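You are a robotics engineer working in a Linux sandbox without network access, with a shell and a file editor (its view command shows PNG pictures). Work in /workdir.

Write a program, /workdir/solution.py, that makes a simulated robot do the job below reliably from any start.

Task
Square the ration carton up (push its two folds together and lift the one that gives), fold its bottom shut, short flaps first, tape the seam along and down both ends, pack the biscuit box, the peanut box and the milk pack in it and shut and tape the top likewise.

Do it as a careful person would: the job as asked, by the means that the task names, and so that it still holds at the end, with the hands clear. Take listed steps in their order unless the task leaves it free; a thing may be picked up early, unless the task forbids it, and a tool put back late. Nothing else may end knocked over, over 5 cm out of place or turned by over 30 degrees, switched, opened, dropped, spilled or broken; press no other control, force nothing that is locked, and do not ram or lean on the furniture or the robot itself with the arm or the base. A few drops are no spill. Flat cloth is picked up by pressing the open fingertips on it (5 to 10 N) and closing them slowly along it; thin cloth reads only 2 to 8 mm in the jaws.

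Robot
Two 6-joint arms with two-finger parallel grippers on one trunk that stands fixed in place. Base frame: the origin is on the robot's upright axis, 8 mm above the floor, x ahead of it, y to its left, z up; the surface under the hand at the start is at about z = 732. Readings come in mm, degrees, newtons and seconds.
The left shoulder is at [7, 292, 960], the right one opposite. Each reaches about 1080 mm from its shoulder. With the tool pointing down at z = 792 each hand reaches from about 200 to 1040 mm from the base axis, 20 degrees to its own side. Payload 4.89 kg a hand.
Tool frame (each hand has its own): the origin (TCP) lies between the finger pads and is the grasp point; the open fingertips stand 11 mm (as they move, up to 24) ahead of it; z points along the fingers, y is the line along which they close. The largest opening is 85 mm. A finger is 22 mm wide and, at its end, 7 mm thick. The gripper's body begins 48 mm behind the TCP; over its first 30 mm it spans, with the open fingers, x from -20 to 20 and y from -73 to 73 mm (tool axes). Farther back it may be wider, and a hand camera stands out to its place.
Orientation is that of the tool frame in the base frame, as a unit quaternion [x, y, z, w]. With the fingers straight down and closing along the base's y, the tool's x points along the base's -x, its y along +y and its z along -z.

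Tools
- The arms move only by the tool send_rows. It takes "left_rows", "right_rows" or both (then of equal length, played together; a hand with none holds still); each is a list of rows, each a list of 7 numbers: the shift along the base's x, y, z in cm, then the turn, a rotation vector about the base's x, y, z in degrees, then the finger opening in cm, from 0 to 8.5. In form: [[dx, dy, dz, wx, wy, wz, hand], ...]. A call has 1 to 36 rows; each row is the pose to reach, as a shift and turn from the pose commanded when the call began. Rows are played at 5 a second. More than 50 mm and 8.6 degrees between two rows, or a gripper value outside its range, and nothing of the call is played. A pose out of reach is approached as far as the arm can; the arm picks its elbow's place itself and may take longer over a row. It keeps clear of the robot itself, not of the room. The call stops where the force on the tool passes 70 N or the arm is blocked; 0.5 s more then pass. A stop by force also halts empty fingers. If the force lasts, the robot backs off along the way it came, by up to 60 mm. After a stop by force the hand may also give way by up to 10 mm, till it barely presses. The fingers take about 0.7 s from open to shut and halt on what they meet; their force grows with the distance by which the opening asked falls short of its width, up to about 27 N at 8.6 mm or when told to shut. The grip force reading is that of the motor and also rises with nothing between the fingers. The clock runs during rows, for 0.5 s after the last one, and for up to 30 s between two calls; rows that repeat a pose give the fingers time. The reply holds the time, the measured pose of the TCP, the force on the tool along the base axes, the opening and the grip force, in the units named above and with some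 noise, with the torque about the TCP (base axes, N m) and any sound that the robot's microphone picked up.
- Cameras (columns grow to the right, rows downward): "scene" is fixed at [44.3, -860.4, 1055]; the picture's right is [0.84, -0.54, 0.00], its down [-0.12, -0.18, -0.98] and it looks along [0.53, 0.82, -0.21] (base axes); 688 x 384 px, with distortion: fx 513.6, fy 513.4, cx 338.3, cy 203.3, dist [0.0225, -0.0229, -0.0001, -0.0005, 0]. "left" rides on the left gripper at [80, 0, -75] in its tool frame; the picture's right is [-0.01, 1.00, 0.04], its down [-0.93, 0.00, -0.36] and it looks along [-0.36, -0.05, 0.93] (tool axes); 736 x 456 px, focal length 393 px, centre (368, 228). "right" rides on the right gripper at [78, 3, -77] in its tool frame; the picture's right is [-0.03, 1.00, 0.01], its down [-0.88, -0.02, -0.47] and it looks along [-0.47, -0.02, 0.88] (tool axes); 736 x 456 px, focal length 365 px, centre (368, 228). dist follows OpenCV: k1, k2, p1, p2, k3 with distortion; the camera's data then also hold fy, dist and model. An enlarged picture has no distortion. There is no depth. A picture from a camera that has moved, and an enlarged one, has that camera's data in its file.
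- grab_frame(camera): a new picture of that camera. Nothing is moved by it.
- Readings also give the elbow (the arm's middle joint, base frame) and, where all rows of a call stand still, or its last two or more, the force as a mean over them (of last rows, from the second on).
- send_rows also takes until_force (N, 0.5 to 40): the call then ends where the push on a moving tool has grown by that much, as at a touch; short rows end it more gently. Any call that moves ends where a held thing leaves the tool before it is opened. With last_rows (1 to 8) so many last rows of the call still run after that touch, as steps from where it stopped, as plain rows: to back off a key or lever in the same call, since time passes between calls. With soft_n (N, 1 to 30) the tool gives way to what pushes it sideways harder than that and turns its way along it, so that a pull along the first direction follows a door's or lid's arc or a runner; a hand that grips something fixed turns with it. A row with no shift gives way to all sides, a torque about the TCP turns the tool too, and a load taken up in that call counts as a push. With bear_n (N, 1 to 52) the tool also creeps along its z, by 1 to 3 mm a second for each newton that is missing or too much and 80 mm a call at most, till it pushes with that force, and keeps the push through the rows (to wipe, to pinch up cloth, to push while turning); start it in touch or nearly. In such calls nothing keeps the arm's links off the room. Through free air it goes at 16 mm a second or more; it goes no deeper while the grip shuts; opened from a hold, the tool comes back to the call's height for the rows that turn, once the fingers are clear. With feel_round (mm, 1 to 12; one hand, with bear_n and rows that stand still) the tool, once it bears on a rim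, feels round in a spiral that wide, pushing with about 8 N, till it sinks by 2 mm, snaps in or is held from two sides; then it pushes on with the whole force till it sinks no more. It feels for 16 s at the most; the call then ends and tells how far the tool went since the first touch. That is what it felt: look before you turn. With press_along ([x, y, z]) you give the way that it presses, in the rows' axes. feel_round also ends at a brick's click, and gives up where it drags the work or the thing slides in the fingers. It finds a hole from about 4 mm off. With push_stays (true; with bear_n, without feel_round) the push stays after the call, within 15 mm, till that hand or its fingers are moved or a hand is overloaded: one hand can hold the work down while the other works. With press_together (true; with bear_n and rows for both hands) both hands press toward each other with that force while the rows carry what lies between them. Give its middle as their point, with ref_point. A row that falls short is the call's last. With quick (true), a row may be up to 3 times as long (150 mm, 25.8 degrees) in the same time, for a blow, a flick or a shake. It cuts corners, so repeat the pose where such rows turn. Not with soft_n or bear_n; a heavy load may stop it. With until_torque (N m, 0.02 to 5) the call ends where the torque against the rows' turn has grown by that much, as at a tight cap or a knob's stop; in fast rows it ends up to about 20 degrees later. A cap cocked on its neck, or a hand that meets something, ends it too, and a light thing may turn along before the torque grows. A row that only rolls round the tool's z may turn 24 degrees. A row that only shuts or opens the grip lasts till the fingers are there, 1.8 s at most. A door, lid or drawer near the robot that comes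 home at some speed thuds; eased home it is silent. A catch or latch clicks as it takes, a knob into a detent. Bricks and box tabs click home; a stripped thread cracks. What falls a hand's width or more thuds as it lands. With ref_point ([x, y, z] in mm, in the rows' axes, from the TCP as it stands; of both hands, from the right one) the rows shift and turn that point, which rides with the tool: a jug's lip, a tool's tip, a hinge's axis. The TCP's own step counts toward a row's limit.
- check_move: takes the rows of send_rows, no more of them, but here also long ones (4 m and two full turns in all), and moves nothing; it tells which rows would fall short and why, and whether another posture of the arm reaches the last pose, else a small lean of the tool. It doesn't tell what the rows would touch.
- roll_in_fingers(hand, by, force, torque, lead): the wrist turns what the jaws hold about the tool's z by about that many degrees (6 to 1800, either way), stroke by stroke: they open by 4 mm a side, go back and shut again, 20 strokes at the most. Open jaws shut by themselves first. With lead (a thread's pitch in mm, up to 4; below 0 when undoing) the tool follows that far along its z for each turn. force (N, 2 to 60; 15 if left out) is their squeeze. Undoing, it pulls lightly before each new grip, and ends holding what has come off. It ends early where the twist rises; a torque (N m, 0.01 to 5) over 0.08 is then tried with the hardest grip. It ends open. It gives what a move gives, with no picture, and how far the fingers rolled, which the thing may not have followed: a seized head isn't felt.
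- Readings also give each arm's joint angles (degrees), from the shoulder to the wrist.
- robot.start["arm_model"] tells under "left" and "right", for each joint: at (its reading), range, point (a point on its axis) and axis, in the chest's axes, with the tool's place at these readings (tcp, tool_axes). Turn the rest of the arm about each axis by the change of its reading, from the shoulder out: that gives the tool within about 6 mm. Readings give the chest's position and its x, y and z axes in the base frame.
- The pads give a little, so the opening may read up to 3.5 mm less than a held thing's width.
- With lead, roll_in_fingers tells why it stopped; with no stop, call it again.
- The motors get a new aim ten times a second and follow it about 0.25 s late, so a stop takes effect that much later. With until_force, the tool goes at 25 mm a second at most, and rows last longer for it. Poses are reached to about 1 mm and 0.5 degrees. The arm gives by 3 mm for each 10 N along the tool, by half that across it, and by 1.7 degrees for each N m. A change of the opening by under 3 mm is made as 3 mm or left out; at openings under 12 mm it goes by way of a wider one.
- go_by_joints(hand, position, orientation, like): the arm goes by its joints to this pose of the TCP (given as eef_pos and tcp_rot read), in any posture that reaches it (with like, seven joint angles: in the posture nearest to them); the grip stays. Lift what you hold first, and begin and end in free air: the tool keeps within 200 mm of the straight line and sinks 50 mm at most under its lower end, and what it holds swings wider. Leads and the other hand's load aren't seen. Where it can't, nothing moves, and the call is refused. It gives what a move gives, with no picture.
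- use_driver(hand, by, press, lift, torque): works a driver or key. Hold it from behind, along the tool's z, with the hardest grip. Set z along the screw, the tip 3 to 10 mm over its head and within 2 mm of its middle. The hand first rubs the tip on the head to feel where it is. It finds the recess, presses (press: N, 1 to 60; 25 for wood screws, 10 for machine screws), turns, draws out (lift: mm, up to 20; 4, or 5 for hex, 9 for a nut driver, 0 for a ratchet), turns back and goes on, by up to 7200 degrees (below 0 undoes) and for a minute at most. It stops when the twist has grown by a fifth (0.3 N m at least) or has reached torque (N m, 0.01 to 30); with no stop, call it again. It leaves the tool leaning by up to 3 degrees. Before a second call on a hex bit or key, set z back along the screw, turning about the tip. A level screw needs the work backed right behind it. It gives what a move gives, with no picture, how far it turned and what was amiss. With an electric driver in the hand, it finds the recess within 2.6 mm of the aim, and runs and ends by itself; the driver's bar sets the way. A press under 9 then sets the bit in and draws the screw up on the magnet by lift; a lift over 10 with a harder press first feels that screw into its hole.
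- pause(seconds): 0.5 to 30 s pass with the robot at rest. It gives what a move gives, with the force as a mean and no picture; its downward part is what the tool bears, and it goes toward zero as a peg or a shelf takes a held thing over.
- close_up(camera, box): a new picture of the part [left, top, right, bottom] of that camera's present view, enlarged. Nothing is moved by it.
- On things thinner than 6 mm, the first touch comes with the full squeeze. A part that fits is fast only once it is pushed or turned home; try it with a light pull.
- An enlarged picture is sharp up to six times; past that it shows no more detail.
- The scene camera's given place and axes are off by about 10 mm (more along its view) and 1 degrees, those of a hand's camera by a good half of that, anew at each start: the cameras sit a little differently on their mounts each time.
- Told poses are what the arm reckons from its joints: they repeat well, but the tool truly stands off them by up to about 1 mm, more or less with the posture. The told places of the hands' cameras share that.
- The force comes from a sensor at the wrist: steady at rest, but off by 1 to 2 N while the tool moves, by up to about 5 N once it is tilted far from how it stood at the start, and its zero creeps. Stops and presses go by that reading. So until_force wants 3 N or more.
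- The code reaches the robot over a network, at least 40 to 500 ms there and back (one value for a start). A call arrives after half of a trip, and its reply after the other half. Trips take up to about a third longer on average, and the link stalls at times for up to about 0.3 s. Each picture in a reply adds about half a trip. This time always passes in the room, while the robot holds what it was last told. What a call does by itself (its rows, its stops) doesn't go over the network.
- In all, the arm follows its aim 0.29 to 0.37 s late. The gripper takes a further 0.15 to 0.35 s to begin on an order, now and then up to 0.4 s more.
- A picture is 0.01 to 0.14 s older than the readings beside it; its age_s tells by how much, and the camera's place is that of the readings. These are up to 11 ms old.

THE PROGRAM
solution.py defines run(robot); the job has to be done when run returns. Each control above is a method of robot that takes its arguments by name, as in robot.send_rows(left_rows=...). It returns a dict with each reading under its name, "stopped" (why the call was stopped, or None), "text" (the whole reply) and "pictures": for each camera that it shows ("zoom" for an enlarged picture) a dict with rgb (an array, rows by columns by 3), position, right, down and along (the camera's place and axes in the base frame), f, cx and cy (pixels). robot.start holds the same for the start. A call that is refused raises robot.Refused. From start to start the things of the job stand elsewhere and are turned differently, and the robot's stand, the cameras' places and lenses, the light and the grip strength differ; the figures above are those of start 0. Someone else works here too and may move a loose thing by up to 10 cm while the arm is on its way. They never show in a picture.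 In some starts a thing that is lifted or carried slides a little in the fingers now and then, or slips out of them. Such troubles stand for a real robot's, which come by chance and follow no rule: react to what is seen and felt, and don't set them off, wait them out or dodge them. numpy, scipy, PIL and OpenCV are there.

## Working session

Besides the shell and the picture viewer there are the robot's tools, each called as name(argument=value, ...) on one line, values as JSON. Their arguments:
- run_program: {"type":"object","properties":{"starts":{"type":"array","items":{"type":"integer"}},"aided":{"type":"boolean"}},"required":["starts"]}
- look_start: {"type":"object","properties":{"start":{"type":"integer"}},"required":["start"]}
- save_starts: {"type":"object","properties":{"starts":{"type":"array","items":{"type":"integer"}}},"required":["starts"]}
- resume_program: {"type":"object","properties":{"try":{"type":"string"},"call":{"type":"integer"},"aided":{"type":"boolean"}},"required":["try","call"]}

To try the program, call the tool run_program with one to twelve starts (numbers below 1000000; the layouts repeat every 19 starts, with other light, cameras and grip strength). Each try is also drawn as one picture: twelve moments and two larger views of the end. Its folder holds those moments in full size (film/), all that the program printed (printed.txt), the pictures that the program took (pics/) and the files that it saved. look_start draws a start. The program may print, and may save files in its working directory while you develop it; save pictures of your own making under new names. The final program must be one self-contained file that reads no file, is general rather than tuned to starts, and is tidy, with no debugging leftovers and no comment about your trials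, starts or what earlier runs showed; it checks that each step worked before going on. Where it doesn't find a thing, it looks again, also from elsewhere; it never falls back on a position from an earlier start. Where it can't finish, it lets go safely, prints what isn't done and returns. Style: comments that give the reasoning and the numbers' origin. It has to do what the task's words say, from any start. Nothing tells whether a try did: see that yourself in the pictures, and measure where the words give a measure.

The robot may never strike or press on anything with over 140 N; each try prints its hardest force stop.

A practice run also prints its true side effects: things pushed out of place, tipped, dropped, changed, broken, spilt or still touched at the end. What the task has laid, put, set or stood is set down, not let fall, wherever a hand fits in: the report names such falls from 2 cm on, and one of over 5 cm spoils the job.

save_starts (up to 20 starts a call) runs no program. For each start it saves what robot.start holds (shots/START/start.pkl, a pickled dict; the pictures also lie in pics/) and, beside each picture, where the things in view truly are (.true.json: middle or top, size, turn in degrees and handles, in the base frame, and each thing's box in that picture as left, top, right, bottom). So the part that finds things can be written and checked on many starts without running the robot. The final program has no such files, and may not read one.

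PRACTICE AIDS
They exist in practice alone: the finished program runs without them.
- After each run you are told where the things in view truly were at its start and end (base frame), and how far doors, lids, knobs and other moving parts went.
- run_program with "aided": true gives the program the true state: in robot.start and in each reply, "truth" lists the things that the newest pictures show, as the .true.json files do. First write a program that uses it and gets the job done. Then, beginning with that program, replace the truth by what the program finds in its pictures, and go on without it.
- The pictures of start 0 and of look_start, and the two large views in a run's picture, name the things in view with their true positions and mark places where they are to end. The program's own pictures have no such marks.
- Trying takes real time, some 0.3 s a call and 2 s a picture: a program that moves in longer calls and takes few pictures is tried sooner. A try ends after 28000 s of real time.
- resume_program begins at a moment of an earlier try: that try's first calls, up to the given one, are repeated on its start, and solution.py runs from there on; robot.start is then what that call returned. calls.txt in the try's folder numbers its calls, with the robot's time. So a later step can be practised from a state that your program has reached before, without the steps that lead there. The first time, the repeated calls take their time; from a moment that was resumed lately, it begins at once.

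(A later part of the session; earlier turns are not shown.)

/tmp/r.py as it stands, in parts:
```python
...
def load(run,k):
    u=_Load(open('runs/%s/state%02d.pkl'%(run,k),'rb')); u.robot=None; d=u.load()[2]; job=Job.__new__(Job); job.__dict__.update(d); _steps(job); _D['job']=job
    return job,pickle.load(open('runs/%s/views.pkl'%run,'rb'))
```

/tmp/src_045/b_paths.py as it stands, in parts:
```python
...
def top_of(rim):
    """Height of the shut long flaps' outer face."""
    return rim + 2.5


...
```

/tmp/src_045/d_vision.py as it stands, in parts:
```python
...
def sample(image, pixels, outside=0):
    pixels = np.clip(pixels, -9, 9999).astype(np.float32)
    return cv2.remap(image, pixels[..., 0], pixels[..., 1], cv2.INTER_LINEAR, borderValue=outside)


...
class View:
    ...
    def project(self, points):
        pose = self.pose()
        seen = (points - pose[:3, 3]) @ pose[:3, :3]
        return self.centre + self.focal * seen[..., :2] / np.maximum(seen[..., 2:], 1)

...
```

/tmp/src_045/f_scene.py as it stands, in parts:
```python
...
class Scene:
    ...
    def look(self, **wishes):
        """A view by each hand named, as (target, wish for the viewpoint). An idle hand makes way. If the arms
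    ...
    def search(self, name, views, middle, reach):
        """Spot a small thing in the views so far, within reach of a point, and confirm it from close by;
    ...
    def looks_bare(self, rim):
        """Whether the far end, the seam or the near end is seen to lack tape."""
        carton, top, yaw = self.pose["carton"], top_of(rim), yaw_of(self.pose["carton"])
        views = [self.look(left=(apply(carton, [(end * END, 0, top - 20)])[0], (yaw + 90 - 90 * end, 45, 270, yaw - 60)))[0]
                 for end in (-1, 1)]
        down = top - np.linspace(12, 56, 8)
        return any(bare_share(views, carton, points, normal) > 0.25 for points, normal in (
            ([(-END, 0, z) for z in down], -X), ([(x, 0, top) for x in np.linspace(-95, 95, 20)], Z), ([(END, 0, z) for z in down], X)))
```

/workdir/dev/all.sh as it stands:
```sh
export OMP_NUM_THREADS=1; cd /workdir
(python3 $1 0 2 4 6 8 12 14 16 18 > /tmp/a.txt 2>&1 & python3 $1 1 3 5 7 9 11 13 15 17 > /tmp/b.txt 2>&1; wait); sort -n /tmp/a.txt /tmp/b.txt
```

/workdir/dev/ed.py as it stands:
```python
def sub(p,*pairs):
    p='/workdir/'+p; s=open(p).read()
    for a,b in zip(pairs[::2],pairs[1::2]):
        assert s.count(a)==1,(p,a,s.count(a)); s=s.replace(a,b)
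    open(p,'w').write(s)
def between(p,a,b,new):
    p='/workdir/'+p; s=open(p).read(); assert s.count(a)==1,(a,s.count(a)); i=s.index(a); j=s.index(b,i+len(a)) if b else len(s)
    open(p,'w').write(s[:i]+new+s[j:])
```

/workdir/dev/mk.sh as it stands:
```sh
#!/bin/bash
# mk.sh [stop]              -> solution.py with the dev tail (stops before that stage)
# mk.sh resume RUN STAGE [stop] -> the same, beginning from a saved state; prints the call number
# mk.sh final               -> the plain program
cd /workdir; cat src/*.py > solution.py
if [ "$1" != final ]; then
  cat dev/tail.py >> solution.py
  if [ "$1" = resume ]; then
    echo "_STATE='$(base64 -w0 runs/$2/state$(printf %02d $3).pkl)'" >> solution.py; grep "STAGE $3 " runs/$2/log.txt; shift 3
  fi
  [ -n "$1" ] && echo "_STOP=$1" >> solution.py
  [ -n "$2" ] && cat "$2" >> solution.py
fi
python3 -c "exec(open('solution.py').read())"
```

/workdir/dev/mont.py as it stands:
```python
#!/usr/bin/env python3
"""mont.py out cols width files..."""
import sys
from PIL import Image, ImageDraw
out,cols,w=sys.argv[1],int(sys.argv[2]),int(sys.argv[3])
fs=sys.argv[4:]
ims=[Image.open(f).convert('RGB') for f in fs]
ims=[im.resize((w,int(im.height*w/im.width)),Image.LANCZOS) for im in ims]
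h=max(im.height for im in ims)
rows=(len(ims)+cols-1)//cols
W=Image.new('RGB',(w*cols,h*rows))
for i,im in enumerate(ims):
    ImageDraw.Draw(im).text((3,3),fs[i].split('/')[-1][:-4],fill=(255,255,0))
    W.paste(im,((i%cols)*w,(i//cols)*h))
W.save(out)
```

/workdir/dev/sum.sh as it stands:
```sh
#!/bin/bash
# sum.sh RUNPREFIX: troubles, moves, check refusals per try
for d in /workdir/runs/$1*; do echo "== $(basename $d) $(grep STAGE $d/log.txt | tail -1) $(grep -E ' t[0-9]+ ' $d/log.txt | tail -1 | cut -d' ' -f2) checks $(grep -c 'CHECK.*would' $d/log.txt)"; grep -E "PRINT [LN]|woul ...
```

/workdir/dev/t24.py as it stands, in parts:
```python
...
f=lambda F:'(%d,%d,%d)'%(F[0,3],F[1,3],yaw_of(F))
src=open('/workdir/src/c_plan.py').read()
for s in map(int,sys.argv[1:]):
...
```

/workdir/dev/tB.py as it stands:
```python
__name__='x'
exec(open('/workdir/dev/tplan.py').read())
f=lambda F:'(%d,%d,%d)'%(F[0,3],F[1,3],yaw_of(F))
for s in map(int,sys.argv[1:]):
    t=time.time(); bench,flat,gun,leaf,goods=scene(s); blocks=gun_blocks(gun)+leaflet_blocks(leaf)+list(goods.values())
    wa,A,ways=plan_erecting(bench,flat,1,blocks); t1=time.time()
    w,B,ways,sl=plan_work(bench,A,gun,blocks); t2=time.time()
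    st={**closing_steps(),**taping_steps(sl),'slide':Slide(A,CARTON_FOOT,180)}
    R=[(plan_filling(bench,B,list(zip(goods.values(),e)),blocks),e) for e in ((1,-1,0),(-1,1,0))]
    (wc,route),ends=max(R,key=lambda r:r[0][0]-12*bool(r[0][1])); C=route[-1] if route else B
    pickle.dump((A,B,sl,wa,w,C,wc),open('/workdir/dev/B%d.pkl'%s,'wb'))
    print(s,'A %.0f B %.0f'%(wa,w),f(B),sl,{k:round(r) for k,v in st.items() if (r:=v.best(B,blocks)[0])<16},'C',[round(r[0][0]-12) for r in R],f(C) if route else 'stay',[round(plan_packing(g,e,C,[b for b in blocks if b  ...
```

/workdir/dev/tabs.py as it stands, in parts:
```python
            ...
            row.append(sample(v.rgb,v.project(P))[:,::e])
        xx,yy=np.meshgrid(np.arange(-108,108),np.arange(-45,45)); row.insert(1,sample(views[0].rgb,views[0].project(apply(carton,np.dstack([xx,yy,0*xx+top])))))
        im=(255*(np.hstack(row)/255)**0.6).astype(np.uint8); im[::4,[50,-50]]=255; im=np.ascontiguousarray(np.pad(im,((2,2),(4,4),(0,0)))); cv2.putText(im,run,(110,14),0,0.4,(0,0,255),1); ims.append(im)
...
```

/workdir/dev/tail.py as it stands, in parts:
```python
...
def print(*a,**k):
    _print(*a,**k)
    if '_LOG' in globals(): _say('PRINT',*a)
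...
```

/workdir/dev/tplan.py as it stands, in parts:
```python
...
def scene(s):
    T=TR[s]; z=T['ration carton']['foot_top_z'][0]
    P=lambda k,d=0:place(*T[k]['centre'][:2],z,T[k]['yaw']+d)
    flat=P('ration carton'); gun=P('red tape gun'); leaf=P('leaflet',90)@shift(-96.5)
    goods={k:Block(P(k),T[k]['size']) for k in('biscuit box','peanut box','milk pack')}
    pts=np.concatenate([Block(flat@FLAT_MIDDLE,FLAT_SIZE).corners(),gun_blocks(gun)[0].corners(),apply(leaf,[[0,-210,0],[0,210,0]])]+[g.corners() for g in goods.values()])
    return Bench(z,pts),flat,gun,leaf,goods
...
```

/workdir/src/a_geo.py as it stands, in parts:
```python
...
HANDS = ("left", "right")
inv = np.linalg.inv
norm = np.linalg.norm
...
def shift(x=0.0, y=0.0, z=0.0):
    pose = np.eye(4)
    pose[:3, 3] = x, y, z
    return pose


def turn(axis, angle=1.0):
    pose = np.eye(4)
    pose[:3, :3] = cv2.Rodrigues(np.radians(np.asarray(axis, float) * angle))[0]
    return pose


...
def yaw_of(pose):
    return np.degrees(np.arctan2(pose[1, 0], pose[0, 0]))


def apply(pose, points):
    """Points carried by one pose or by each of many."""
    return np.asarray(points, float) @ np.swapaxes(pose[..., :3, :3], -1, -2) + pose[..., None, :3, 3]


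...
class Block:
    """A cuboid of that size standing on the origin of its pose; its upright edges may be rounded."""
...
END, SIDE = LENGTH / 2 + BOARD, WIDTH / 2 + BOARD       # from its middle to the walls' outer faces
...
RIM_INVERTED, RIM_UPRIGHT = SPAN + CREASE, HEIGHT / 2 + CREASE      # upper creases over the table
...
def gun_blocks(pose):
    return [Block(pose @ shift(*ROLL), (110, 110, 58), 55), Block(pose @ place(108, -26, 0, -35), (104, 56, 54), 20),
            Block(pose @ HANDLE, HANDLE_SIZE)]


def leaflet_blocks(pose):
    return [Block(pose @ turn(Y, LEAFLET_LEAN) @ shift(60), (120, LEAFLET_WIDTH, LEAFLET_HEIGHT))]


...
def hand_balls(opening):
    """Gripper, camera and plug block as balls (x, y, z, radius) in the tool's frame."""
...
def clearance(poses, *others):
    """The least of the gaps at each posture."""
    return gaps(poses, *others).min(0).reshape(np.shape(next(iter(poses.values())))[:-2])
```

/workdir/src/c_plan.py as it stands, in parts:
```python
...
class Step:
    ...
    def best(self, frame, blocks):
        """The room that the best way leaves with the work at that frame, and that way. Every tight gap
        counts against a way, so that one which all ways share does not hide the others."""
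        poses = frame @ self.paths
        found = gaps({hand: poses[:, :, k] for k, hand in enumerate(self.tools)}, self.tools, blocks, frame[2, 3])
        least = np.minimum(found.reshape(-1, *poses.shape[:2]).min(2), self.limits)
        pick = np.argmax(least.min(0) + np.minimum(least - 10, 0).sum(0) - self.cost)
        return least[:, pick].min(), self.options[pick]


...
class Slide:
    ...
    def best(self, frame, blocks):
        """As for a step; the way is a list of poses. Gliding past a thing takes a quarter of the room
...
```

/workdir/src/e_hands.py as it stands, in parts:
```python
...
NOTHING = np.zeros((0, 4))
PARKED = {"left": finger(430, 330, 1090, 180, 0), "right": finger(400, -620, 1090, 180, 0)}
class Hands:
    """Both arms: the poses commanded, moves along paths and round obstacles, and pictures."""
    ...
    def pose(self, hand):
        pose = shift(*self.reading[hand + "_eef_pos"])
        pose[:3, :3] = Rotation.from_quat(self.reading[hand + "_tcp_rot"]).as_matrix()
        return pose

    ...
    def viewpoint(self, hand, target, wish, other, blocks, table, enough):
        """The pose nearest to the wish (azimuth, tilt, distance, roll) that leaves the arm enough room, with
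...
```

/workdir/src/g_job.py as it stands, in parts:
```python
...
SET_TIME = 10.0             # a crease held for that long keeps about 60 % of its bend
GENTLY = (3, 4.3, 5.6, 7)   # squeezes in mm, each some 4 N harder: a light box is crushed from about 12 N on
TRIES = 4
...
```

```bash
cd /workdir && python3 - <<'EOF'
exec(open('dev/ed.py').read())
sub('src/c_plan.py','least = np.minimum(found.reshape(-1, *poses.shape[:2]).min(2), self.limits)','least = np.vstack([found.reshape(-1, *poses.shape[:2]).min(2), self.limits])')
sub('dev/tB.py',"f(B),sl,","f(B),sl,st['tape end'].best(B,blocks)[1][-1],")
EOF
bash dev/all.sh dev/tB.py
```

```text
0 A 30 B 7 (528,-144,160) 45 26 {'over': 7, 'tape end': 9, 'tape start': 15} C [22, 22] stay [35, 32, 34] 1 49 0 s
1 A 17 B 13 (720,-144,170) 45 26 {'over': 15, 'short': 14, 'tape end': 13} C [23, 23] (720,-264,170) [33, 35, 35] 1 5 1 s
2 A 19 B 20 (648,-144,-149) 45 26 {} C [22, 22] stay [35, 33, 32] 1 11 0 s
3 A 21 B 8 (504,-72,160) 30 32 {'tape end': 12} C [22, 22] (544,-112,160) [35, 33, 34] 1 53 1 s
4 A 17 B 18 (624,-168,-149) 45 26 {} C [22, 22] (664,-208,-149) [31, 35, 35] 1 11 1 s
5 A 30 B 3 (720,-120,170) 45 26 {'over': 3, 'short': 3} C [15, 17] (720,-160,170) [6, 4, 35] 2 35 1 s
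6 A 18 B 9 (720,-168,160) 45 26 {'over': 9} C [-2, -1] (720,-208,160) [-1, 15, 8] 1 36 1 s
7 A 35 B 7 (624,-192,-149) 45 26 {'short': 7} C [19, 19] stay [33, 27, 19] 1 43 0 s
8 A 32 B -3 (504,-288,-149) 30 44.0 {'over': -3, 'tape end': 0, 'tape start': 6} C [22, 22] stay [35, 33, 35] 1 35 0 s
9 A 33 B 9 (696,-168,170) 30 32 {'over': 9, 'long': 9, 'tape end': 10} C [6, 6] stay [6, 33, 34] 1 49 0 s
11 A 20 B 24 (504,-96,160) 45 26 {} C [22, 22] (504,-136,160) [35, 34, 29] 1 6 1 s
12 A 23 B 1 (528,-168,-160) 15 44.0 {'over': 12, 'tape end': 1, 'tape start': 3} C [17, 17] stay [35, 35, 17] 1 37 0 s
13 A 27 B 30 (552,0,170) 45 26 {} C [22, 22] stay [35, 32, 34] 1 7 0 s
14 A 35 B 13 (504,-96,160) 45 26 {'over': 13, 'tape start': 14} C [22, 22] (504,-136,160) [30, 31, 35] 1 11 1 s
15 A 35 B 20 (648,-144,-149) 45 26 {} C [22, 22] stay [35, 32, 35] 0 4 0 s
16 A 35 B 21 (504,-96,160) 45 26 {} C [13, 13] stay [35, 34, 13] 1 10 0 s
17 A 34 B 1 (528,-120,-160) 30 44.0 {'over': 3, 'tape end': 1} C [22, 22] (528,-200,-160) [35, 35, 25] 1 50 1 s
18 A 35 B 23 (648,-120,160) 45 26 {} C [7, 7] stay [34, 35, 7] 1 9 1 s
```

```bash
cd /workdir; dev/mk.sh
```

```text
(no output)
```

run_program(starts=[28,25,38,41,24,26], aided=true)

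```text
start 28: the program ran to its end; ended at 820 s after 430 calls; force stops 0; side effects: none; picture: runs/048_start28/film.png
truly, at the start (base frame, mm): ration carton middle [664.0, -227.0, 739.0], turned -91.0 degrees; biscuit box middle [840.0, 89.0, 756.0], turned -165.0 degrees; ration carton inside top [614.0, -226.0, 811.0], turned -91.0 degrees; peanut box middle [834.0, 228.0, 754.0], turned 133.0 degrees; milk pack middle [739.0, 8.0, 788.0], turned -100.0 degrees; ration carton back wall middle [661.0, -367.0, 748.0], turned to 178.0 degrees (shut 90.0, open 0.0); ration carton right wall middle [661.0, -402.0, 742.0], turned to 2.0 degrees (shut 90.0, open 0.0); ration carton back top flap middle [753.0, -368.0, 748.0], turned to 0.0 degrees (shut 90.0, open 0.0); ration carton back bottom flap middle [570.0, -365.0, 748.0], turned to 0.0 degrees (shut 90.0, open 0.0); ration carton right top flap middle [748.0, -403.0, 742.0], turned to -0.0 degrees (shut 90.0, open 0.0); ration carton right bottom flap middle [573.0, -400.0, 742.0], turned to -0.0 degrees (shut 90.0, open 0.0); red tape gun middle [660.0, -577.0, 766.0], turned -25.0 degrees; ration carton front top flap middle [755.0, -229.0, 739.0], turned to 0.0 degrees (shut 90.0, open 0.0); ration carton left wall middle [664.0, -192.0, 746.0], turned to 2.0 degrees (shut 90.0, open 0.0); ration carton front bottom flap middle [572.0, -225.0, 739.0], turned to 0.0 degrees (shut 90.0, open 0.0); ration carton left top flap middle [752.0, -193.0, 746.0], turned to 0.0 degrees (shut 90.0, open 0.0)
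truly, at the end (base frame, mm): ration carton middle [670.0, -232.0, 795.0], turned 166.0 degrees
truly, parts that move: ration carton back wall turns from 90 (shut) to 0 (open) degrees: 178 at the start, 45.3 to 178 on the way, 92.7 at the end; ration carton right wall turns from 90 (shut) to 0 (open) degrees: 2 at the start, 2 to 134.7 on the way, 87.3 at the end; ration carton back top flap turns from 90 (shut) to 0 (open) degrees: 0 at the start, -87.2 to 90.3 on the way, 90.3 at the end; ration carton back bottom flap turns from 90 (shut) to 0 (open) degrees: 0 at the start, -1.4 to 90.3 on the way, 90 at the end; ration carton right top flap turns from 90 (shut) to 0 (open) degrees: -0 at the start, -0 to 145.7 on the way, 90 at the end; ration carton right bottom flap turns from 90 (shut) to 0 (open) degrees: -0 at the start, -0 to 145.3 on the way, 89.7 at the end; ration carton front top flap turns from 90 (shut) to 0 (open) degrees: 0 at the start, -88.1 to 90.3 on the way, 90.3 at the end; ration carton left wall turns from 90 (shut) to 0 (open) degrees: 2 at the start, 2 to 134.7 on the way, 87.3 at the end
real 1029

start 25: the program ran to its end; ended at 954 s after 461 calls; force stops 0; side effects: none; picture: runs/048_start25/film.png
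truly, at the start (base frame, mm): ration carton middle [741.0, -181.0, 737.0], turned -106.0 degrees; biscuit box middle [849.0, 151.0, 756.0], turned -143.0 degrees; ration carton inside top [694.0, -167.0, 809.0], turned -106.0 degrees; peanut box middle [710.0, 21.0, 752.0], turned -140.0 degrees; milk pack middle [733.0, 185.0, 779.0], turned 35.0 degrees; ration carton back bottom flap middle [614.0, -289.0, 746.0], turned to 0.0 degrees (shut 90.0, open 0.0); ration carton right bottom flap middle [608.0, -324.0, 739.0], turned to -0.0 degrees (shut 90.0, open 0.0); ration carton back wall middle [702.0, -315.0, 746.0], turned to 178.0 degrees (shut 90.0, open 0.0); ration carton front bottom flap middle [653.0, -155.0, 737.0], turned to 0.0 degrees (shut 90.0, open 0.0); ration carton left bottom flap middle [667.0, -123.0, 743.0], turned to 0.0 degrees (shut 90.0, open 0.0); ration carton left wall middle [751.0, -147.0, 743.0], turned to 2.0 degrees (shut 90.0, open 0.0); ration carton back top flap middle [789.0, -341.0, 746.0], turned to 0.0 degrees (shut 90.0, open 0.0); ration carton front top flap middle [829.0, -207.0, 737.0], turned to 0.0 degrees (shut 90.0, open 0.0); ration carton left top flap middle [835.0, -172.0, 743.0], turned to 0.0 degrees (shut 90.0, open 0.0)
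truly, at the end (base frame, mm): ration carton middle [701.0, -240.0, 793.0], turned 157.0 degrees
truly, parts that move: ration carton back bottom flap turns from 90 (shut) to 0 (open) degrees: 0 at the start, -1.5 to 90.3 on the way, 90 at the end; ration carton right bottom flap turns from 90 (shut) to 0 (open) degrees: -0 at the start, -0 to 145.4 on the way, 89.7 at the end; ration carton back wall turns from 90 (shut) to 0 (open) degrees: 178 at the start, 45.3 to 178 on the way, 92.7 at the end; ration carton front bottom flap turns from 90 (shut) to 0 (open) degrees: 0 at the start, -1.2 to 90.4 on the way, 90 at the end; ration carton left bottom flap turns from 90 (shut) to 0 (open) degrees: 0 at the start, 0 to 146.5 on the way, 89.7 at the end; ration carton left wall turns from 90 (shut) to 0 (open) degrees: 2 at the start, 2 to 134.7 on the way, 87.3 at the end; ration carton back top flap turns from 90 (shut) to 0 (open) degrees: 0 at the start, -87.7 to 90.3 on the way, 90.3 at the end; ration carton front top flap turns from 90 (shut) to 0 (open) degrees: 0 at the start, -88.5 to 90.4 on the way, 90.3 at the end
real 1176

start 38: the program ran to its end; ended at 862 s after 447 calls; force stops 0; side effects: none; picture: runs/048_start38/film.png
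truly, at the start (base frame, mm): ration carton middle [402.0, -167.0, 733.0], turned -79.0 degrees; biscuit box middle [342.0, 40.0, 752.0], turned 13.0 degrees; ration carton inside top [353.0, -176.0, 805.0], turned -79.0 degrees; peanut box middle [453.0, 114.0, 749.0], turned 12.0 degrees; milk pack middle [620.0, 25.0, 777.0], turned 42.0 degrees; ration carton back top flap middle [518.0, -287.0, 742.0], turned to 0.0 degrees (shut 90.0, open 0.0); ration carton back wall middle [429.0, -304.0, 742.0], turned to 178.0 degrees (shut 90.0, open 0.0); ration carton right top flap middle [521.0, -322.0, 736.0], turned to -0.0 degrees (shut 90.0, open 0.0); ration carton right wall middle [435.0, -339.0, 736.0], turned to 2.0 degrees (shut 90.0, open 0.0); ration carton back bottom flap middle [339.0, -321.0, 742.0], turned to 0.0 degrees (shut 90.0, open 0.0); ration carton front top flap middle [492.0, -149.0, 733.0], turned to 0.0 degrees (shut 90.0, open 0.0); ration carton right bottom flap middle [349.0, -355.0, 736.0], turned to -0.0 degrees (shut 90.0, open 0.0); ration carton left top flap middle [481.0, -116.0, 740.0], turned to 0.0 degrees (shut 90.0, open 0.0); ration carton left wall middle [395.0, -132.0, 740.0], turned to 2.0 degrees (shut 90.0, open 0.0); ration carton front bottom flap middle [312.0, -184.0, 733.0], turned to 0.0 degrees (shut 90.0, open 0.0); leaflet middle [784.0, -218.0, 864.0], turned -95.0 degrees
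truly, at the end (base frame, mm): ration carton middle [501.0, -212.0, 789.0], turned 160.0 degrees; red tape gun middle [472.0, -620.0, 760.0], turned 32.0 degrees
truly, parts that move: ration carton back top flap turns from 90 (shut) to 0 (open) degrees: 0 at the start, -87.7 to 90.3 on the way, 90.3 at the end; ration carton back wall turns from 90 (shut) to 0 (open) degrees: 178 at the start, 45 to 178 on the way, 92.7 at the end; ration carton right top flap turns from 90 (shut) to 0 (open) degrees: -0 at the start, -0 to 145.4 on the way, 90 at the end; ration carton right wall turns from 90 (shut) to 0 (open) degrees: 2 at the start, 2 to 135 on the way, 87.3 at the end; ration carton back bottom flap turns from 90 (shut) to 0 (open) degrees: 0 at the start, -1.5 to 90.3 on the way, 90 at the end; ration carton front top flap turns from 90 (shut) to 0 (open) degrees: 0 at the start, -89.1 to 90.3 on the way, 90.3 at the end; ration carton right bottom flap turns from 90 (shut) to 0 (open) degrees: -0 at the start, -0 to 145.8 on the way, 89.7 at the end; ration carton left top flap turns from 90 (shut) to 0 (open) degrees: 0 at the start, -0.1 to 146.7 on the way, 90 at the end
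real 1068

start 41: the program ran to its end; ended at 1075 s after 592 calls; force stops 0; side effects: none; picture: runs/048_start41/film.png
truly, at the start (base frame, mm): ration carton middle [454.0, -103.0, 751.0], turned -116.0 degrees; biscuit box middle [398.0, 207.0, 768.0], turned -48.0 degrees; ration carton inside top [410.0, -81.0, 822.0], turned -116.0 degrees; peanut box middle [505.0, 220.0, 765.0], turned 44.0 degrees; milk pack middle [429.0, 64.0, 795.0], turned 29.0 degrees; leaflet middle [772.0, -84.0, 881.0], turned -87.0 degrees; ration carton left top flap middle [548.0, -110.0, 757.0], turned to 0.0 degrees (shut 90.0, open 0.0); ration carton front top flap middle [536.0, -143.0, 751.0], turned to 0.0 degrees (shut 90.0, open 0.0); ration carton back top flap middle [474.0, -269.0, 759.0], turned to 0.0 degrees (shut 90.0, open 0.0); ration carton left wall middle [470.0, -71.0, 757.0], turned to 2.0 degrees (shut 90.0, open 0.0); ration carton back wall middle [392.0, -228.0, 759.0], turned to 178.0 degrees (shut 90.0, open 0.0); red tape gun middle [544.0, -523.0, 778.0], turned -11.0 degrees; ration carton left bottom flap middle [391.0, -33.0, 757.0], turned to 0.0 degrees (shut 90.0, open 0.0); ration carton front bottom flap middle [372.0, -62.0, 751.0], turned to 0.0 degrees (shut 90.0, open 0.0)
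truly, at the end (base frame, mm): ration carton middle [469.0, -138.0, 806.0], turned 158.0 degrees; red tape gun middle [547.0, -524.0, 778.0], turned -11.0 degrees
truly, parts that move: ration carton left top flap turns from 90 (shut) to 0 (open) degrees: 0 at the start, 0 to 145.7 on the way, 90 at the end; ration carton front top flap turns from 90 (shut) to 0 (open) degrees: 0 at the start, -88.3 to 90.3 on the way, 90.3 at the end; ration carton back top flap turns from 90 (shut) to 0 (open) degrees: 0 at the start, -89.3 to 90.3 on the way, 90.3 at the end; ration carton left wall turns from 90 (shut) to 0 (open) degrees: 2 at the start, 2 to 134.6 on the way, 87.3 at the end; ration carton back wall turns from 90 (shut) to 0 (open) degrees: 178 at the start, 45.4 to 178 on the way, 92.7 at the end; ration carton left bottom flap turns from 90 (shut) to 0 (open) degrees: 0 at the start, 0 to 147.2 on the way, 89.7 at the end; ration carton front bottom flap turns from 90 (shut) to 0 (open) degrees: 0 at the start, 0 to 90.3 on the way, 90 at the end; ration carton right top flap turns from 90 (shut) to 0 (open) degrees: -0 at the start, -0.2 to 147 on the way, 90 at the end
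Letting go, because the load slipped from the fingers.
real 1339

start 24: the program ran to its end; ended at 859 s after 474 calls; force stops 0; side effects: none; picture: runs/048_start24/film.png
truly, at the start (base frame, mm): ration carton middle [781.0, -180.0, 746.0], turned -98.0 degrees; biscuit box middle [741.0, 51.0, 766.0], turned 26.0 degrees; ration carton inside top [731.0, -173.0, 818.0], turned -98.0 degrees; peanut box middle [741.0, 138.0, 762.0], turned 30.0 degrees; milk pack middle [588.0, 160.0, 792.0], turned -180.0 degrees; ration carton back bottom flap middle [671.0, -306.0, 755.0], turned to 0.0 degrees (shut 90.0, open 0.0); ration carton front bottom flap middle [690.0, -168.0, 746.0], turned to 0.0 degrees (shut 90.0, open 0.0); ration carton right bottom flap middle [669.0, -341.0, 748.0], turned to -0.0 degrees (shut 90.0, open 0.0); ration carton left bottom flap middle [699.0, -133.0, 752.0], turned to 0.0 degrees (shut 90.0, open 0.0); ration carton back wall middle [761.0, -319.0, 755.0], turned to 178.0 degrees (shut 90.0, open 0.0); ration carton right wall middle [756.0, -354.0, 748.0], turned to 2.0 degrees (shut 90.0, open 0.0); ration carton left wall middle [785.0, -146.0, 752.0], turned to 2.0 degrees (shut 90.0, open 0.0)
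truly, at the end (base frame, mm): ration carton middle [685.0, -163.0, 801.0], turned 157.0 degrees
truly, parts that move: ration carton back bottom flap turns from 90 (shut) to 0 (open) degrees: 0 at the start, -1.5 to 90.3 on the way, 90 at the end; ration carton front bottom flap turns from 90 (shut) to 0 (open) degrees: 0 at the start, -1.3 to 90.3 on the way, 90 at the end; ration carton right bottom flap turns from 90 (shut) to 0 (open) degrees: -0 at the start, -0 to 143.4 on the way, 89.7 at the end; ration carton left bottom flap turns from 90 (shut) to 0 (open) degrees: 0 at the start, 0 to 147.8 on the way, 89.7 at the end; ration carton back wall turns from 90 (shut) to 0 (open) degrees: 178 at the start, 45 to 178 on the way, 92.2 at the end; ration carton right wall turns from 90 (shut) to 0 (open) degrees: 2 at the start, 2 to 135 on the way, 87.8 at the end; ration carton left wall turns from 90 (shut) to 0 (open) degrees: 2 at the start, 2 to 135 on the way, 87.8 at the end; ration carton right top flap turns from 90 (shut) to 0 (open) degrees: -0 at the start, -0.1 to 145.3 on the way, 90 at the end
real 1068

start 26: the program ran to its end; ended at 830 s after 439 calls; force stops 0; side effects: none; picture: runs/048_start26/film.png
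truly, at the start (base frame, mm): ration carton middle [699.0, -213.0, 737.0], turned -121.0 degrees; biscuit box middle [608.0, 204.0, 755.0], turned -91.0 degrees; ration carton inside top [657.0, -187.0, 809.0], turned -121.0 degrees; peanut box middle [828.0, -49.0, 752.0], turned -117.0 degrees; milk pack middle [709.0, -28.0, 786.0], turned 4.0 degrees; ration carton right bottom flap middle [534.0, -318.0, 739.0], turned to -0.0 degrees (shut 90.0, open 0.0); ration carton back bottom flap middle [549.0, -286.0, 746.0], turned to 0.0 degrees (shut 90.0, open 0.0); ration carton right wall middle [609.0, -363.0, 739.0], turned to 2.0 degrees (shut 90.0, open 0.0); ration carton back wall middle [627.0, -333.0, 746.0], turned to 178.0 degrees (shut 90.0, open 0.0); ration carton back top flap middle [706.0, -380.0, 746.0], turned to 0.0 degrees (shut 90.0, open 0.0); ration carton front bottom flap middle [621.0, -166.0, 737.0], turned to 0.0 degrees (shut 90.0, open 0.0); ration carton left bottom flap middle [642.0, -138.0, 743.0], turned to 0.0 degrees (shut 90.0, open 0.0); ration carton left wall middle [717.0, -183.0, 743.0], turned to 2.0 degrees (shut 90.0, open 0.0); ration carton front top flap middle [778.0, -260.0, 737.0], turned to 0.0 degrees (shut 90.0, open 0.0)
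truly, at the end (base frame, mm): ration carton middle [577.0, -137.0, 792.0], turned 30.0 degrees
truly, parts that move: ration carton right bottom flap turns from 90 (shut) to 0 (open) degrees: -0 at the start, -0 to 145.3 on the way, 89.7 at the end; ration carton back bottom flap turns from 90 (shut) to 0 (open) degrees: 0 at the start, 0 to 90.3 on the way, 90 at the end; ration carton right wall turns from 90 (shut) to 0 (open) degrees: 2 at the start, 2 to 135 on the way, 87.9 at the end; ration carton back wall turns from 90 (shut) to 0 (open) degrees: 178 at the start, 45 to 178 on the way, 92.1 at the end; ration carton back top flap turns from 90 (shut) to 0 (open) degrees: 0 at the start, -89.3 to 90.3 on the way, 90.3 at the end; ration carton front bottom flap turns from 90 (shut) to 0 (open) degrees: 0 at the start, 0 to 90.3 on the way, 90 at the end; ration carton left bottom flap turns from 90 (shut) to 0 (open) degrees: 0 at the start, 0 to 142.6 on the way, 89.7 at the end; ration carton left wall turns from 90 (shut) to 0 (open) degrees: 2 at the start, 2 to 135 on the way, 87.9 at the end
real 1040
```

```bash
cd /workdir && python3 - <<'EOF'
exec(open('dev/ed.py').read())
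between('dev/tabs.py',"    fs=[","    for k in range","""    fs=[]; z=None
    for i,l in enumerate(M):
        if ' lean/' in l:
            if ' lean/' not in M[i-1]: z=F(M[i-1]); fs.append('')
            fs[-1]+='%.1f/%s '%(norm((F(l)-z)[:2]),re.search(r' w \\S+ (\\S+)',l)[1])
""")
EOF
dev/sum.sh 048 | grep -v "looks_bare\|tip_over.*left the tool"; python3 dev/tabs.py $(cd runs; ls -d 048_*) 2>&1 | cut -c1-170; for d in runs/048*; do grep "grip/take/pack" $d/log.txt | sed 's/.* g/g/' | tr '\n' '|'; echo; done
```

```text
== 048_start24 472 # STAGE 18 take the hands away t858 checks 0
262 t443 roll/set_upright/persist L(2.3 3.3 -0.1) R(2.0 -0.5 -4.2) g0,0 w 70.3 69.5  ['stopped in row 3 (right hand): the held thing left the tool']
265 t451 roll/set_upright/persist L(1.4 1.7 0.7) R(-0.9 1.0 1.8) g0,0 w 74.5 74.5  ['stopped in row 3 (left hand): the held thing left the tool']
== 048_start25 459 # STAGE 18 take the hands away t954 checks 4
== 048_start26 437 # STAGE 18 take the hands away t830 checks 0
== 048_start28 428 # STAGE 18 take the hands away t820 checks 0
== 048_start38 445 # STAGE 18 take the hands away t862 checks 0
== 048_start41 590 # STAGE 18 take the hands away t1074 checks 0
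392 t694 pack/persist L(1.0 -0.9 -0.3) R(-0.1 0.1 -0.8) g0,0 w 44.4 63.6  ['stopped in row 6 (left hand): the held thing left the tool']
392 # PRINT Letting go, because the load slipped from the fingers.
048_start24 ['21 mm (0.04)', '61 mm (0.61)'] ['5.8/22.0 ', '7.1/22.0 8.7/22.4 ']
048_start24 ['25 mm (0.15)', '99 mm (0.68)'] ['6.1/22.4 ', '4.0/22.0 5.2/22.0 6.9/22.0 7.9/22.4 ']
048_start25 ['? mm (-1.00)', '60 mm (0.51)'] ['6.2/22.1 ', '8.2/22.1 8.4/22.4 ']
048_start25 ['? mm (-1.00)', '99 mm (0.63)'] ['5.9/22.1 ', '5.3/22.1 7.9/22.1 ']
048_start26 ['22 mm (0.15)', '59 mm (0.53)'] ['5.2/22.0 6.9/22.5 ', '6.5/22.5 7.4/22.5 ']
048_start26 ['49 mm (0.25)', '99 mm (0.56)'] ['6.7/22.0 ', '5.7/22.0 6.9/22.0 ']
048_start28 ['? mm (-1.00)', '58 mm (0.78)'] ['4.9/22.8 ', '4.7/22.4 4.0/22.4 4.4/22.8 4.4/23.1 ']
048_start28 ['82 mm (0.43)', '99 mm (0.81)'] ['5.1/22.8 ', '3.7/22.0 4.4/22.4 5.1/22.8 4.2/23.7 ']
048_start38 ['56 mm (0.10)', '61 mm (0.54)'] ['5.1/22.1 6.5/22.4 ', '6.9/22.4 7.0/22.7 ']
048_start38 ['99 mm (0.13)', '99 mm (0.61)'] ['4.3/22.1 5.5/22.4 ', '7.5/22.1 8.0/22.4 ']
048_start41 ['21 mm (0.21)', '68 mm (0.84)'] ['6.8/21.9 ', '7.6/22.5 9.3/22.5 ']
048_start41 ['99 mm (0.20)', '99 mm (0.98)'] ['7.1/21.9 ', '7.2/21.9 9.1/22.5 ']
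g5,0 w 48.6 66.9  |g10,0 w 53.2 69.9  |g8,0 w 32.3 49.0  |
g10,0 w 45.1 62.7  |g0,14 w 66.1 50.1  |g4,0 w 30.0 47.9  |g0,0 w 36.1 47.9  |g11,0 w 29.7 47.9  |
g0,4 w 63.2 46.5  |g0,0 w 63.2 52.0  |g0,9 w 63.2 46.0  |g0,10 w 66.8 50.5  |g7,0 w 29.2 47.2  |
g6,0 w 42.4 59.1  |g7,0 w 46.8 62.0  |g6,0 w 33.1 49.7  |
g5,0 w 46.7 64.3  |g0,0 w 52.8 64.3  |g8,0 w 46.4 64.3  |g5,0 w 51.2 68.5  |g3,0 w 30.4 48.8  |g0,0 w 36.5 48.8  |g5,0 w 30.1 48.8  |g0,0 w 37.1 48.8  |g10,0 w 29.6 48.8  |
g6,0 w 43.2 60.3  |g8,0 w 47.7 63.6  |g12,0 w 47.1 63.6  |g6,0 w 37.2 55.2  |
```

View /workdir/dev/m.png

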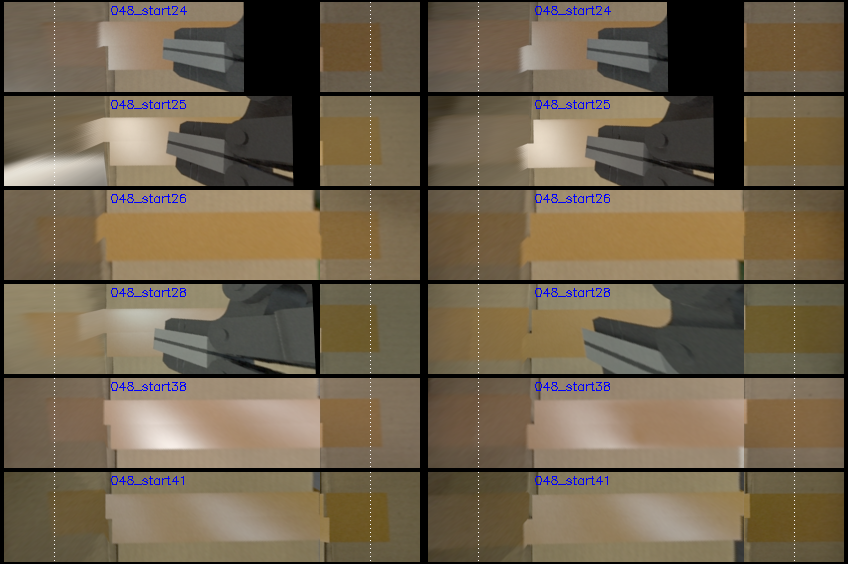

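```bash
cd /workdir; sed -i 's/GENTLY = (3, 4.3, 5.6, 7)   #/GENTLY = (2.5, 3.7, 5, 6.5) #/' src/g_job.py; grep -n -A22 "^def bare_share" src/d_vision.py; cat > dev/t25.py <<'EOF'
__name__='x'
exec(open('/workdir/dev/tplan.py').read()); exec(open('/workdir/src/d_vision.py').read()); exec(open('/workdir/src/e_hands.py').read())
H=Hands.__new__(Hands); H.load=dict.fromkeys(HANDS,NOTHING)
def seen(pose,B,pts,normal):
    cam=pose@shift(79,0,-76); P=apply(B,pts); r=cam[:3,3]-P; c=r@B[:3,:3]@normal/norm(r,axis=1)
    q=apply(inv(cam@turn(Y,-24)),P); inside=(abs(q[:,0]/q[:,2])<0.52)&(abs(q[:,1]/q[:,2])<0.85)
    b=hand_balls(0); C=apply(pose,b[:,:3])-cam[:3,3]; u=-r/norm(r,axis=1)[:,None]; t=u@C.T
    hid=((np.sqrt(np.maximum((C*C).sum(1)-t*t,0))<b[:,3]+4)&(t>30)).any(1)
    return '%.2f/%3d%%'%(c.min(),100*(inside&~hid&(c>0.2)).mean())
for s in map(int,sys.argv[1:]):
    bench,flat,gun,leaf,goods=scene(s); B=pickle.load(open('/workdir/dev/B%d.pkl'%s,'rb'))[1]; yaw=yaw_of(B); out=[]
    for rim in (RIM_INVERTED,RIM_UPRIGHT):
        top=top_of(rim); blocks=gun_blocks(gun)+leaflet_blocks(leaf)+[Block(B,(2*END,2*SIDE,top))]+(list(goods.values()) if rim>150 else [])
        for hand,off,tilt,dist,roll in eval(open('/tmp/w.txt').read()):
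            end=-1
            p=H.viewpoint(hand,apply(B,[(end*(END+off),0,top-20)])[0],(yaw+180,tilt,dist,yaw+roll),PARKED['right' if hand=='left' else 'left'],blocks,bench.height,30)
            room=clearance({hand:[p]},{hand:hand_balls(0)},blocks,bench.height).min()
            out.append(seen(p,B,[(-END,y,top-z) for z in (12,34,56) for y in (-34,-14,14,34)],-X)+' %3d'%room)
        out.append('|')
    print('%2d'%s,' '.join(out))
EOF
echo "[('left',0,45,270,-60),('left',60,15,190,-60),('left',60,15,190,-90),('right',60,15,190,90),('left',50,20,150,-110)]" > /tmp/w.txt; bash dev/all.sh dev/t25.py
```

```text
337:def bare_share(views, carton, points, normal):
338-    """The share of those points on the tape's track at which a face of the carton is in plain view and changes its
339-    colour at neither edge of the track. Glare can hide tape, so the best view counts."""
340-    across = TAPE_WIDTH / 2 + np.array([-10, -6, 6, 10])
341-    grid = apply(carton, np.array(points)[:, None] + np.append(across, -across)[:, None] * Y)
342-    contrast, plain = 0, False
343-    for view in views:
344-        rays, pixels = view.pose()[:3, 3] - grid.mean(1), view.project(grid)
345-        facing = rays @ carton[:3, :3] @ normal / norm(rays, axis=1) * (sample(view.free, pixels).min(1) > 0.99)
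346-        steps = np.diff(np.log(sample(view.rgb, pixels) + 4).reshape(-1, 2, 2, 2, 3).mean(3), axis=2)[:, :, 0]
347-        contrast, plain = np.maximum(contrast, norm(steps, axis=2).max(1) * (facing > 0.25)), plain | (facing > 0.4)
348-    return np.mean(plain & (contrast < 0.13))       # bare card gives up to 0.1, tape from 0.25 on
349-
350-
351-def fit_held_gun(views, tool, grip):
352-    """The grip as it is now, and its support. The gun can pivot between the pads and slide along them."""
353-    solids = GUN.solids()[::2] + [("tape", drum(ROLLER_RADIUS, ROLLER[2] - TAPE_WIDTH / 2, ROLLER[2] + TAPE_WIDTH / 2, ROLLER))]
354-
355-    def gun(values):
356-        return shift(*values[:3]) @ shift(z=12) @ turn(values[3:]) @ shift(z=-12) @ inv(grip)
357-
358-    def model(values):
359-        return [(colour, apply(tool @ gun(values), corners)) for colour, corners in solids]
 0 0.29/100%  41 0.29/ 66%  53 0.29/ 58%  54 0.44/100%  68 0.49/ 91%  27 | 0.30/100%  38 0.44/ 83%  53 0.29/ 58%  54 0.44/ 75%  67 0.49/ 91%  27 |
 1 0.14/  0%   7 0.13/  0%  36 0.13/  0%  -1 0.29/ 58%  54 0.12/  0%  28 | 0.14/  0%  38 0.12/  0%  39 0.13/  0%  21 0.44/ 75%  43 0.12/  0%  30 |
 2 0.56/100%  25 0.49/ 91%  33 0.44/ 75%  66 0.44/100%  48 0.46/ 91%  25 | 0.67/100%  50 0.49/ 91%  54 0.44/ 75%  66 0.44/100%  73 0.49/ 91%  27 |
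 3 0.30/100%  66 0.44/ 83%  44 0.44/ 75%  67 0.44/100%  72 0.49/ 83%  30 | 0.43/100%  23 0.44/ 83%  44 0.44/ 75%  67 0.44/ 75%  67 0.49/ 83%  30 |
 4 0.67/100%  39 0.49/ 91%  53 0.44/ 75%  66 0.44/100%  73 0.46/ 91%  25 | 0.58/100%  40 0.44/100%  43 0.44/ 75%  66 0.44/100%  32 0.49/ 91%  27 |
 5 0.14/  0%  25 0.12/  0%  39 0.13/  0%  21 0.29/ 58%  54 0.12/  0%  44 | 0.29/100%  29 0.12/  0%  39 0.12/  0%  34 0.44/ 75%  30 0.12/  0%  42 |
 6 0.14/  0% -31 0.13/  0%  16 0.12/  0%   0 0.44/ 75%  32 0.19/ 50%   7 | 0.14/  0%  -2 0.12/  0%  30 0.13/  0%   4 0.44/ 75%  65 0.19/ 50%   4 |
 7 0.67/100%  32 0.49/ 91%  42 0.44/ 75%  64 0.44/100%  73 0.46/ 91%  25 | 0.58/100%  31 0.44/100%  32 0.44/ 75%  66 0.44/100%  55 0.46/ 91%  25 |
 8 0.58/100%  69 0.42/ 83%  51 0.44/ 75%  66 0.44/100%  51 0.49/ 83%  30 | 0.58/100%  66 0.29/ 66%  48 0.44/ 75%  64 0.44/100%  61 0.49/ 91%  27 |
 9 0.14/  0%  18 0.12/  0%  30 0.13/  0%   2 0.44/ 75%  57 0.12/  0%  34 | 0.29/100%  33 0.12/  0%  39 0.13/  0%  24 0.44/ 75%  67 0.12/  0%  35 |
11 0.30/100%  60 0.44/ 83%  48 0.44/ 75%  63 0.44/100%  47 0.49/ 91%  27 | 0.43/100%  27 0.44/ 83%  48 0.44/ 75%  67 0.44/ 75%  67 0.49/ 83%  30 |
12 0.58/100%  37 0.44/ 83%  66 0.44/ 75%  65 0.44/100%  79 0.49/ 91%  27 | 0.58/100%  83 0.44/ 83%  64 0.44/ 75%  51 0.44/100%  52 0.49/ 91%  27 |
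13 0.30/100% 104 0.44/ 83%  49 0.44/ 75%  67 0.44/ 75%  67 0.49/ 83%  30 | 0.30/100%  29 0.44/100%  49 0.44/100%  32 0.44/100%  41 0.49/ 83%  30 |
14 0.30/100%  56 0.44/ 83%  48 0.44/ 75%  59 0.44/100%  73 0.49/ 91%  27 | 0.43/100%  27 0.44/ 83%  48 0.44/ 75%  67 0.44/ 75%  67 0.49/ 83%  30 |
15 0.56/100%  26 0.49/ 91%  34 0.44/ 75%  66 0.44/100%  50 0.46/ 91%  25 | 0.67/100%  52 0.49/ 91%  54 0.44/ 75%  66 0.44/100%  73 0.49/ 91%  27 |
16 0.30/100%  57 0.44/ 83%  48 0.44/ 75%  60 0.44/100%  73 0.49/ 91%  27 | 0.43/100%  27 0.44/ 83%  48 0.44/ 75%  67 0.44/ 75%  67 0.49/ 83%  30 |
17 0.58/100%  63 0.44/ 83%  66 0.44/ 75%  66 0.44/100%  49 0.49/ 91%  27 | 0.58/100%  34 0.44/ 83%  66 0.44/ 75%  67 0.44/100%  82 0.49/ 83%  30 |
18 0.22/100%  21 0.29/ 66%  32 0.12/  0%  39 0.44/ 75%  67 0.35/ 75%  20 | 0.26/100%  20 0.29/ 66%  37 0.12/  0%  39 0.44/ 75%  67 0.12/  0%  54 |
```

```bash
cd /workdir && python3 - <<'EOF'
exec(open('dev/ed.py').read())
between('src/f_scene.py','        views = [self.look(left=(apply(carton, [(end * END','        down = top','''        far, near = apply(carton, [(-END - 65, 0, top - 20), (END, 0, top - 20)])
        views = self.look(right=(far, (yaw + 180, 15, 190, yaw + 90))) + self.look(left=(near, (yaw, 45, 270, yaw - 60)))
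''')
sub('dev/tabs.py',"sample(views[0].rgb,views[0].project(apply(carton,np.dstack([xx","sample(views[1].rgb,views[1].project(apply(carton,np.dstack([xx")
EOF
cat dev/t19.py; grep -E "fit locate|plan|spot find_l" runs/044_start29/log.txt | cut -c1-150 | head -30; ls runs/044_start29/pics | wc -l; python3 - <<'EOF'
import pickle
T=pickle.load(open('/workdir/dev/truths.pkl','rb'))[10]
for k,v in T.items():
    if 'flap' not in k and 'wall' not in k: print(k,v['centre'],v.get('yaw'),v.get('size'))
EOF
```

```text
__name__='x'
exec(open('/workdir/dev/tplan.py').read())
f=lambda F:'(%d,%d,%d)'%(F[0,3],F[1,3],yaw_of(F))
bench,flat,gun,leaf,goods=scene(10); blocks=gun_blocks(gun)+leaflet_blocks(leaf)+list(goods.values())
wa,A,ways=plan_erecting(bench,flat,1,blocks); print('A',wa,f(A))
for g in ((1040,-380,10),):
    gun=place(*g[:2],gun[2,3],g[2])
    print([clearance({"right": gun_lift(gun, s)}, {"right": hand_balls(50)}, [], bench.height).round() for s in (45,30)])
    w,B,ways,sl=plan_work(bench,A,gun,blocks); st={**closing_steps(),**taping_steps(sl),'slide':Slide(A,CARTON_FOOT,180)}
    print('B',w,f(B),sl,{k:round(v.best(B,blocks)[0]) for k,v in st.items()})
    print([round(plan_filling(bench,B,list(zip(goods.values(),e)),blocks)[0]-12) for e in ((1,-1,0),(-1,1,0))])
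6
ration carton [795.0, -145.0, 751.0] -55.0 [210.0, 111.0, 4.0]
biscuit box [776.0, 142.0, 770.0] -137.0 [116.0, 46.0, 40.0]grep: runs/044_start29/log.txt: No such file or directory
Traceback (most recent call last):
  File "<stdin>", line 4, in <module>
KeyError: 'centre'
```

View /workdir/runs/044_start29/film.png

```text
The path /workdir/runs/044_start29/film.png does not exist. Please provide a valid path.
```

```bash
cd /workdir && ls runs/044_start29/pics runs/026_start10 runs/026_start10/pics | head -60; python3 - <<'EOF'
import pickle
T=pickle.load(open('/workdir/dev/truths.pkl','rb'))[10]
for k,v in T.items():
    if 'flap' not in k and 'wall' not in k and 'centre' in v: print(k,v['centre'],v.get('yaw'),v.get('size'))
EOF
```

```text
runs/026_start10:
T.pkl
calls.txt
film
film.png
log.pkl
pics
printed.txt
solution.py

runs/026_start10/pics:
000_left.json
000_left.png
000_right.json
000_right.png
000_scene.json
000_scene.png
002_left.json
002_left.png
003_right.json
003_right.png
006_left.json
006_left.png
007_right.json
007_right.png

runs/044_start29/pics:
000_left.json
000_left.png
000_right.json
000_right.png
000_scene.json
000_scene.png
ration carton [795.0, -145.0, 751.0] -55.0 [210.0, 111.0, 4.0]
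biscuit box [776.0, 142.0, 770.0] -137.0 [116.0, 46.0, 40.0]
peanut box [643.0, 93.0, 767.0] 66.0 [86.0, 50.0, 34.0]
milk pack [814.0, 63.0, 798.0] -16.0 [42.0, 34.0, 97.0]
leaflet [np.float64(1165.9232887609814), np.float64(22.029004334751036)] -50 None
red tape gun [1196, -324] 69 None
```

```bash
cd /workdir && python3 dev/mont.py dev/m.png 2 640 runs/044_start29/pics/000_scene.png runs/026_start10/pics/006_left.png runs/026_start10/pics/007_right.png $(ls runs/026_start10/film/*|head -1); ls runs/044_start29; cat runs/026_start10/pics/007_right.json
```

```text
pics
{"position": [559.7, -480.4, 1250.0], "right": [-0.1728, 0.9819, 0.0764], "down": [0.8181, 0.0999, 0.5664], "along": [0.5485, 0.1604, -0.8206], "f": 373.3, "cx": 368.0, "cy": 228.0, "age_s": 0.018}
```

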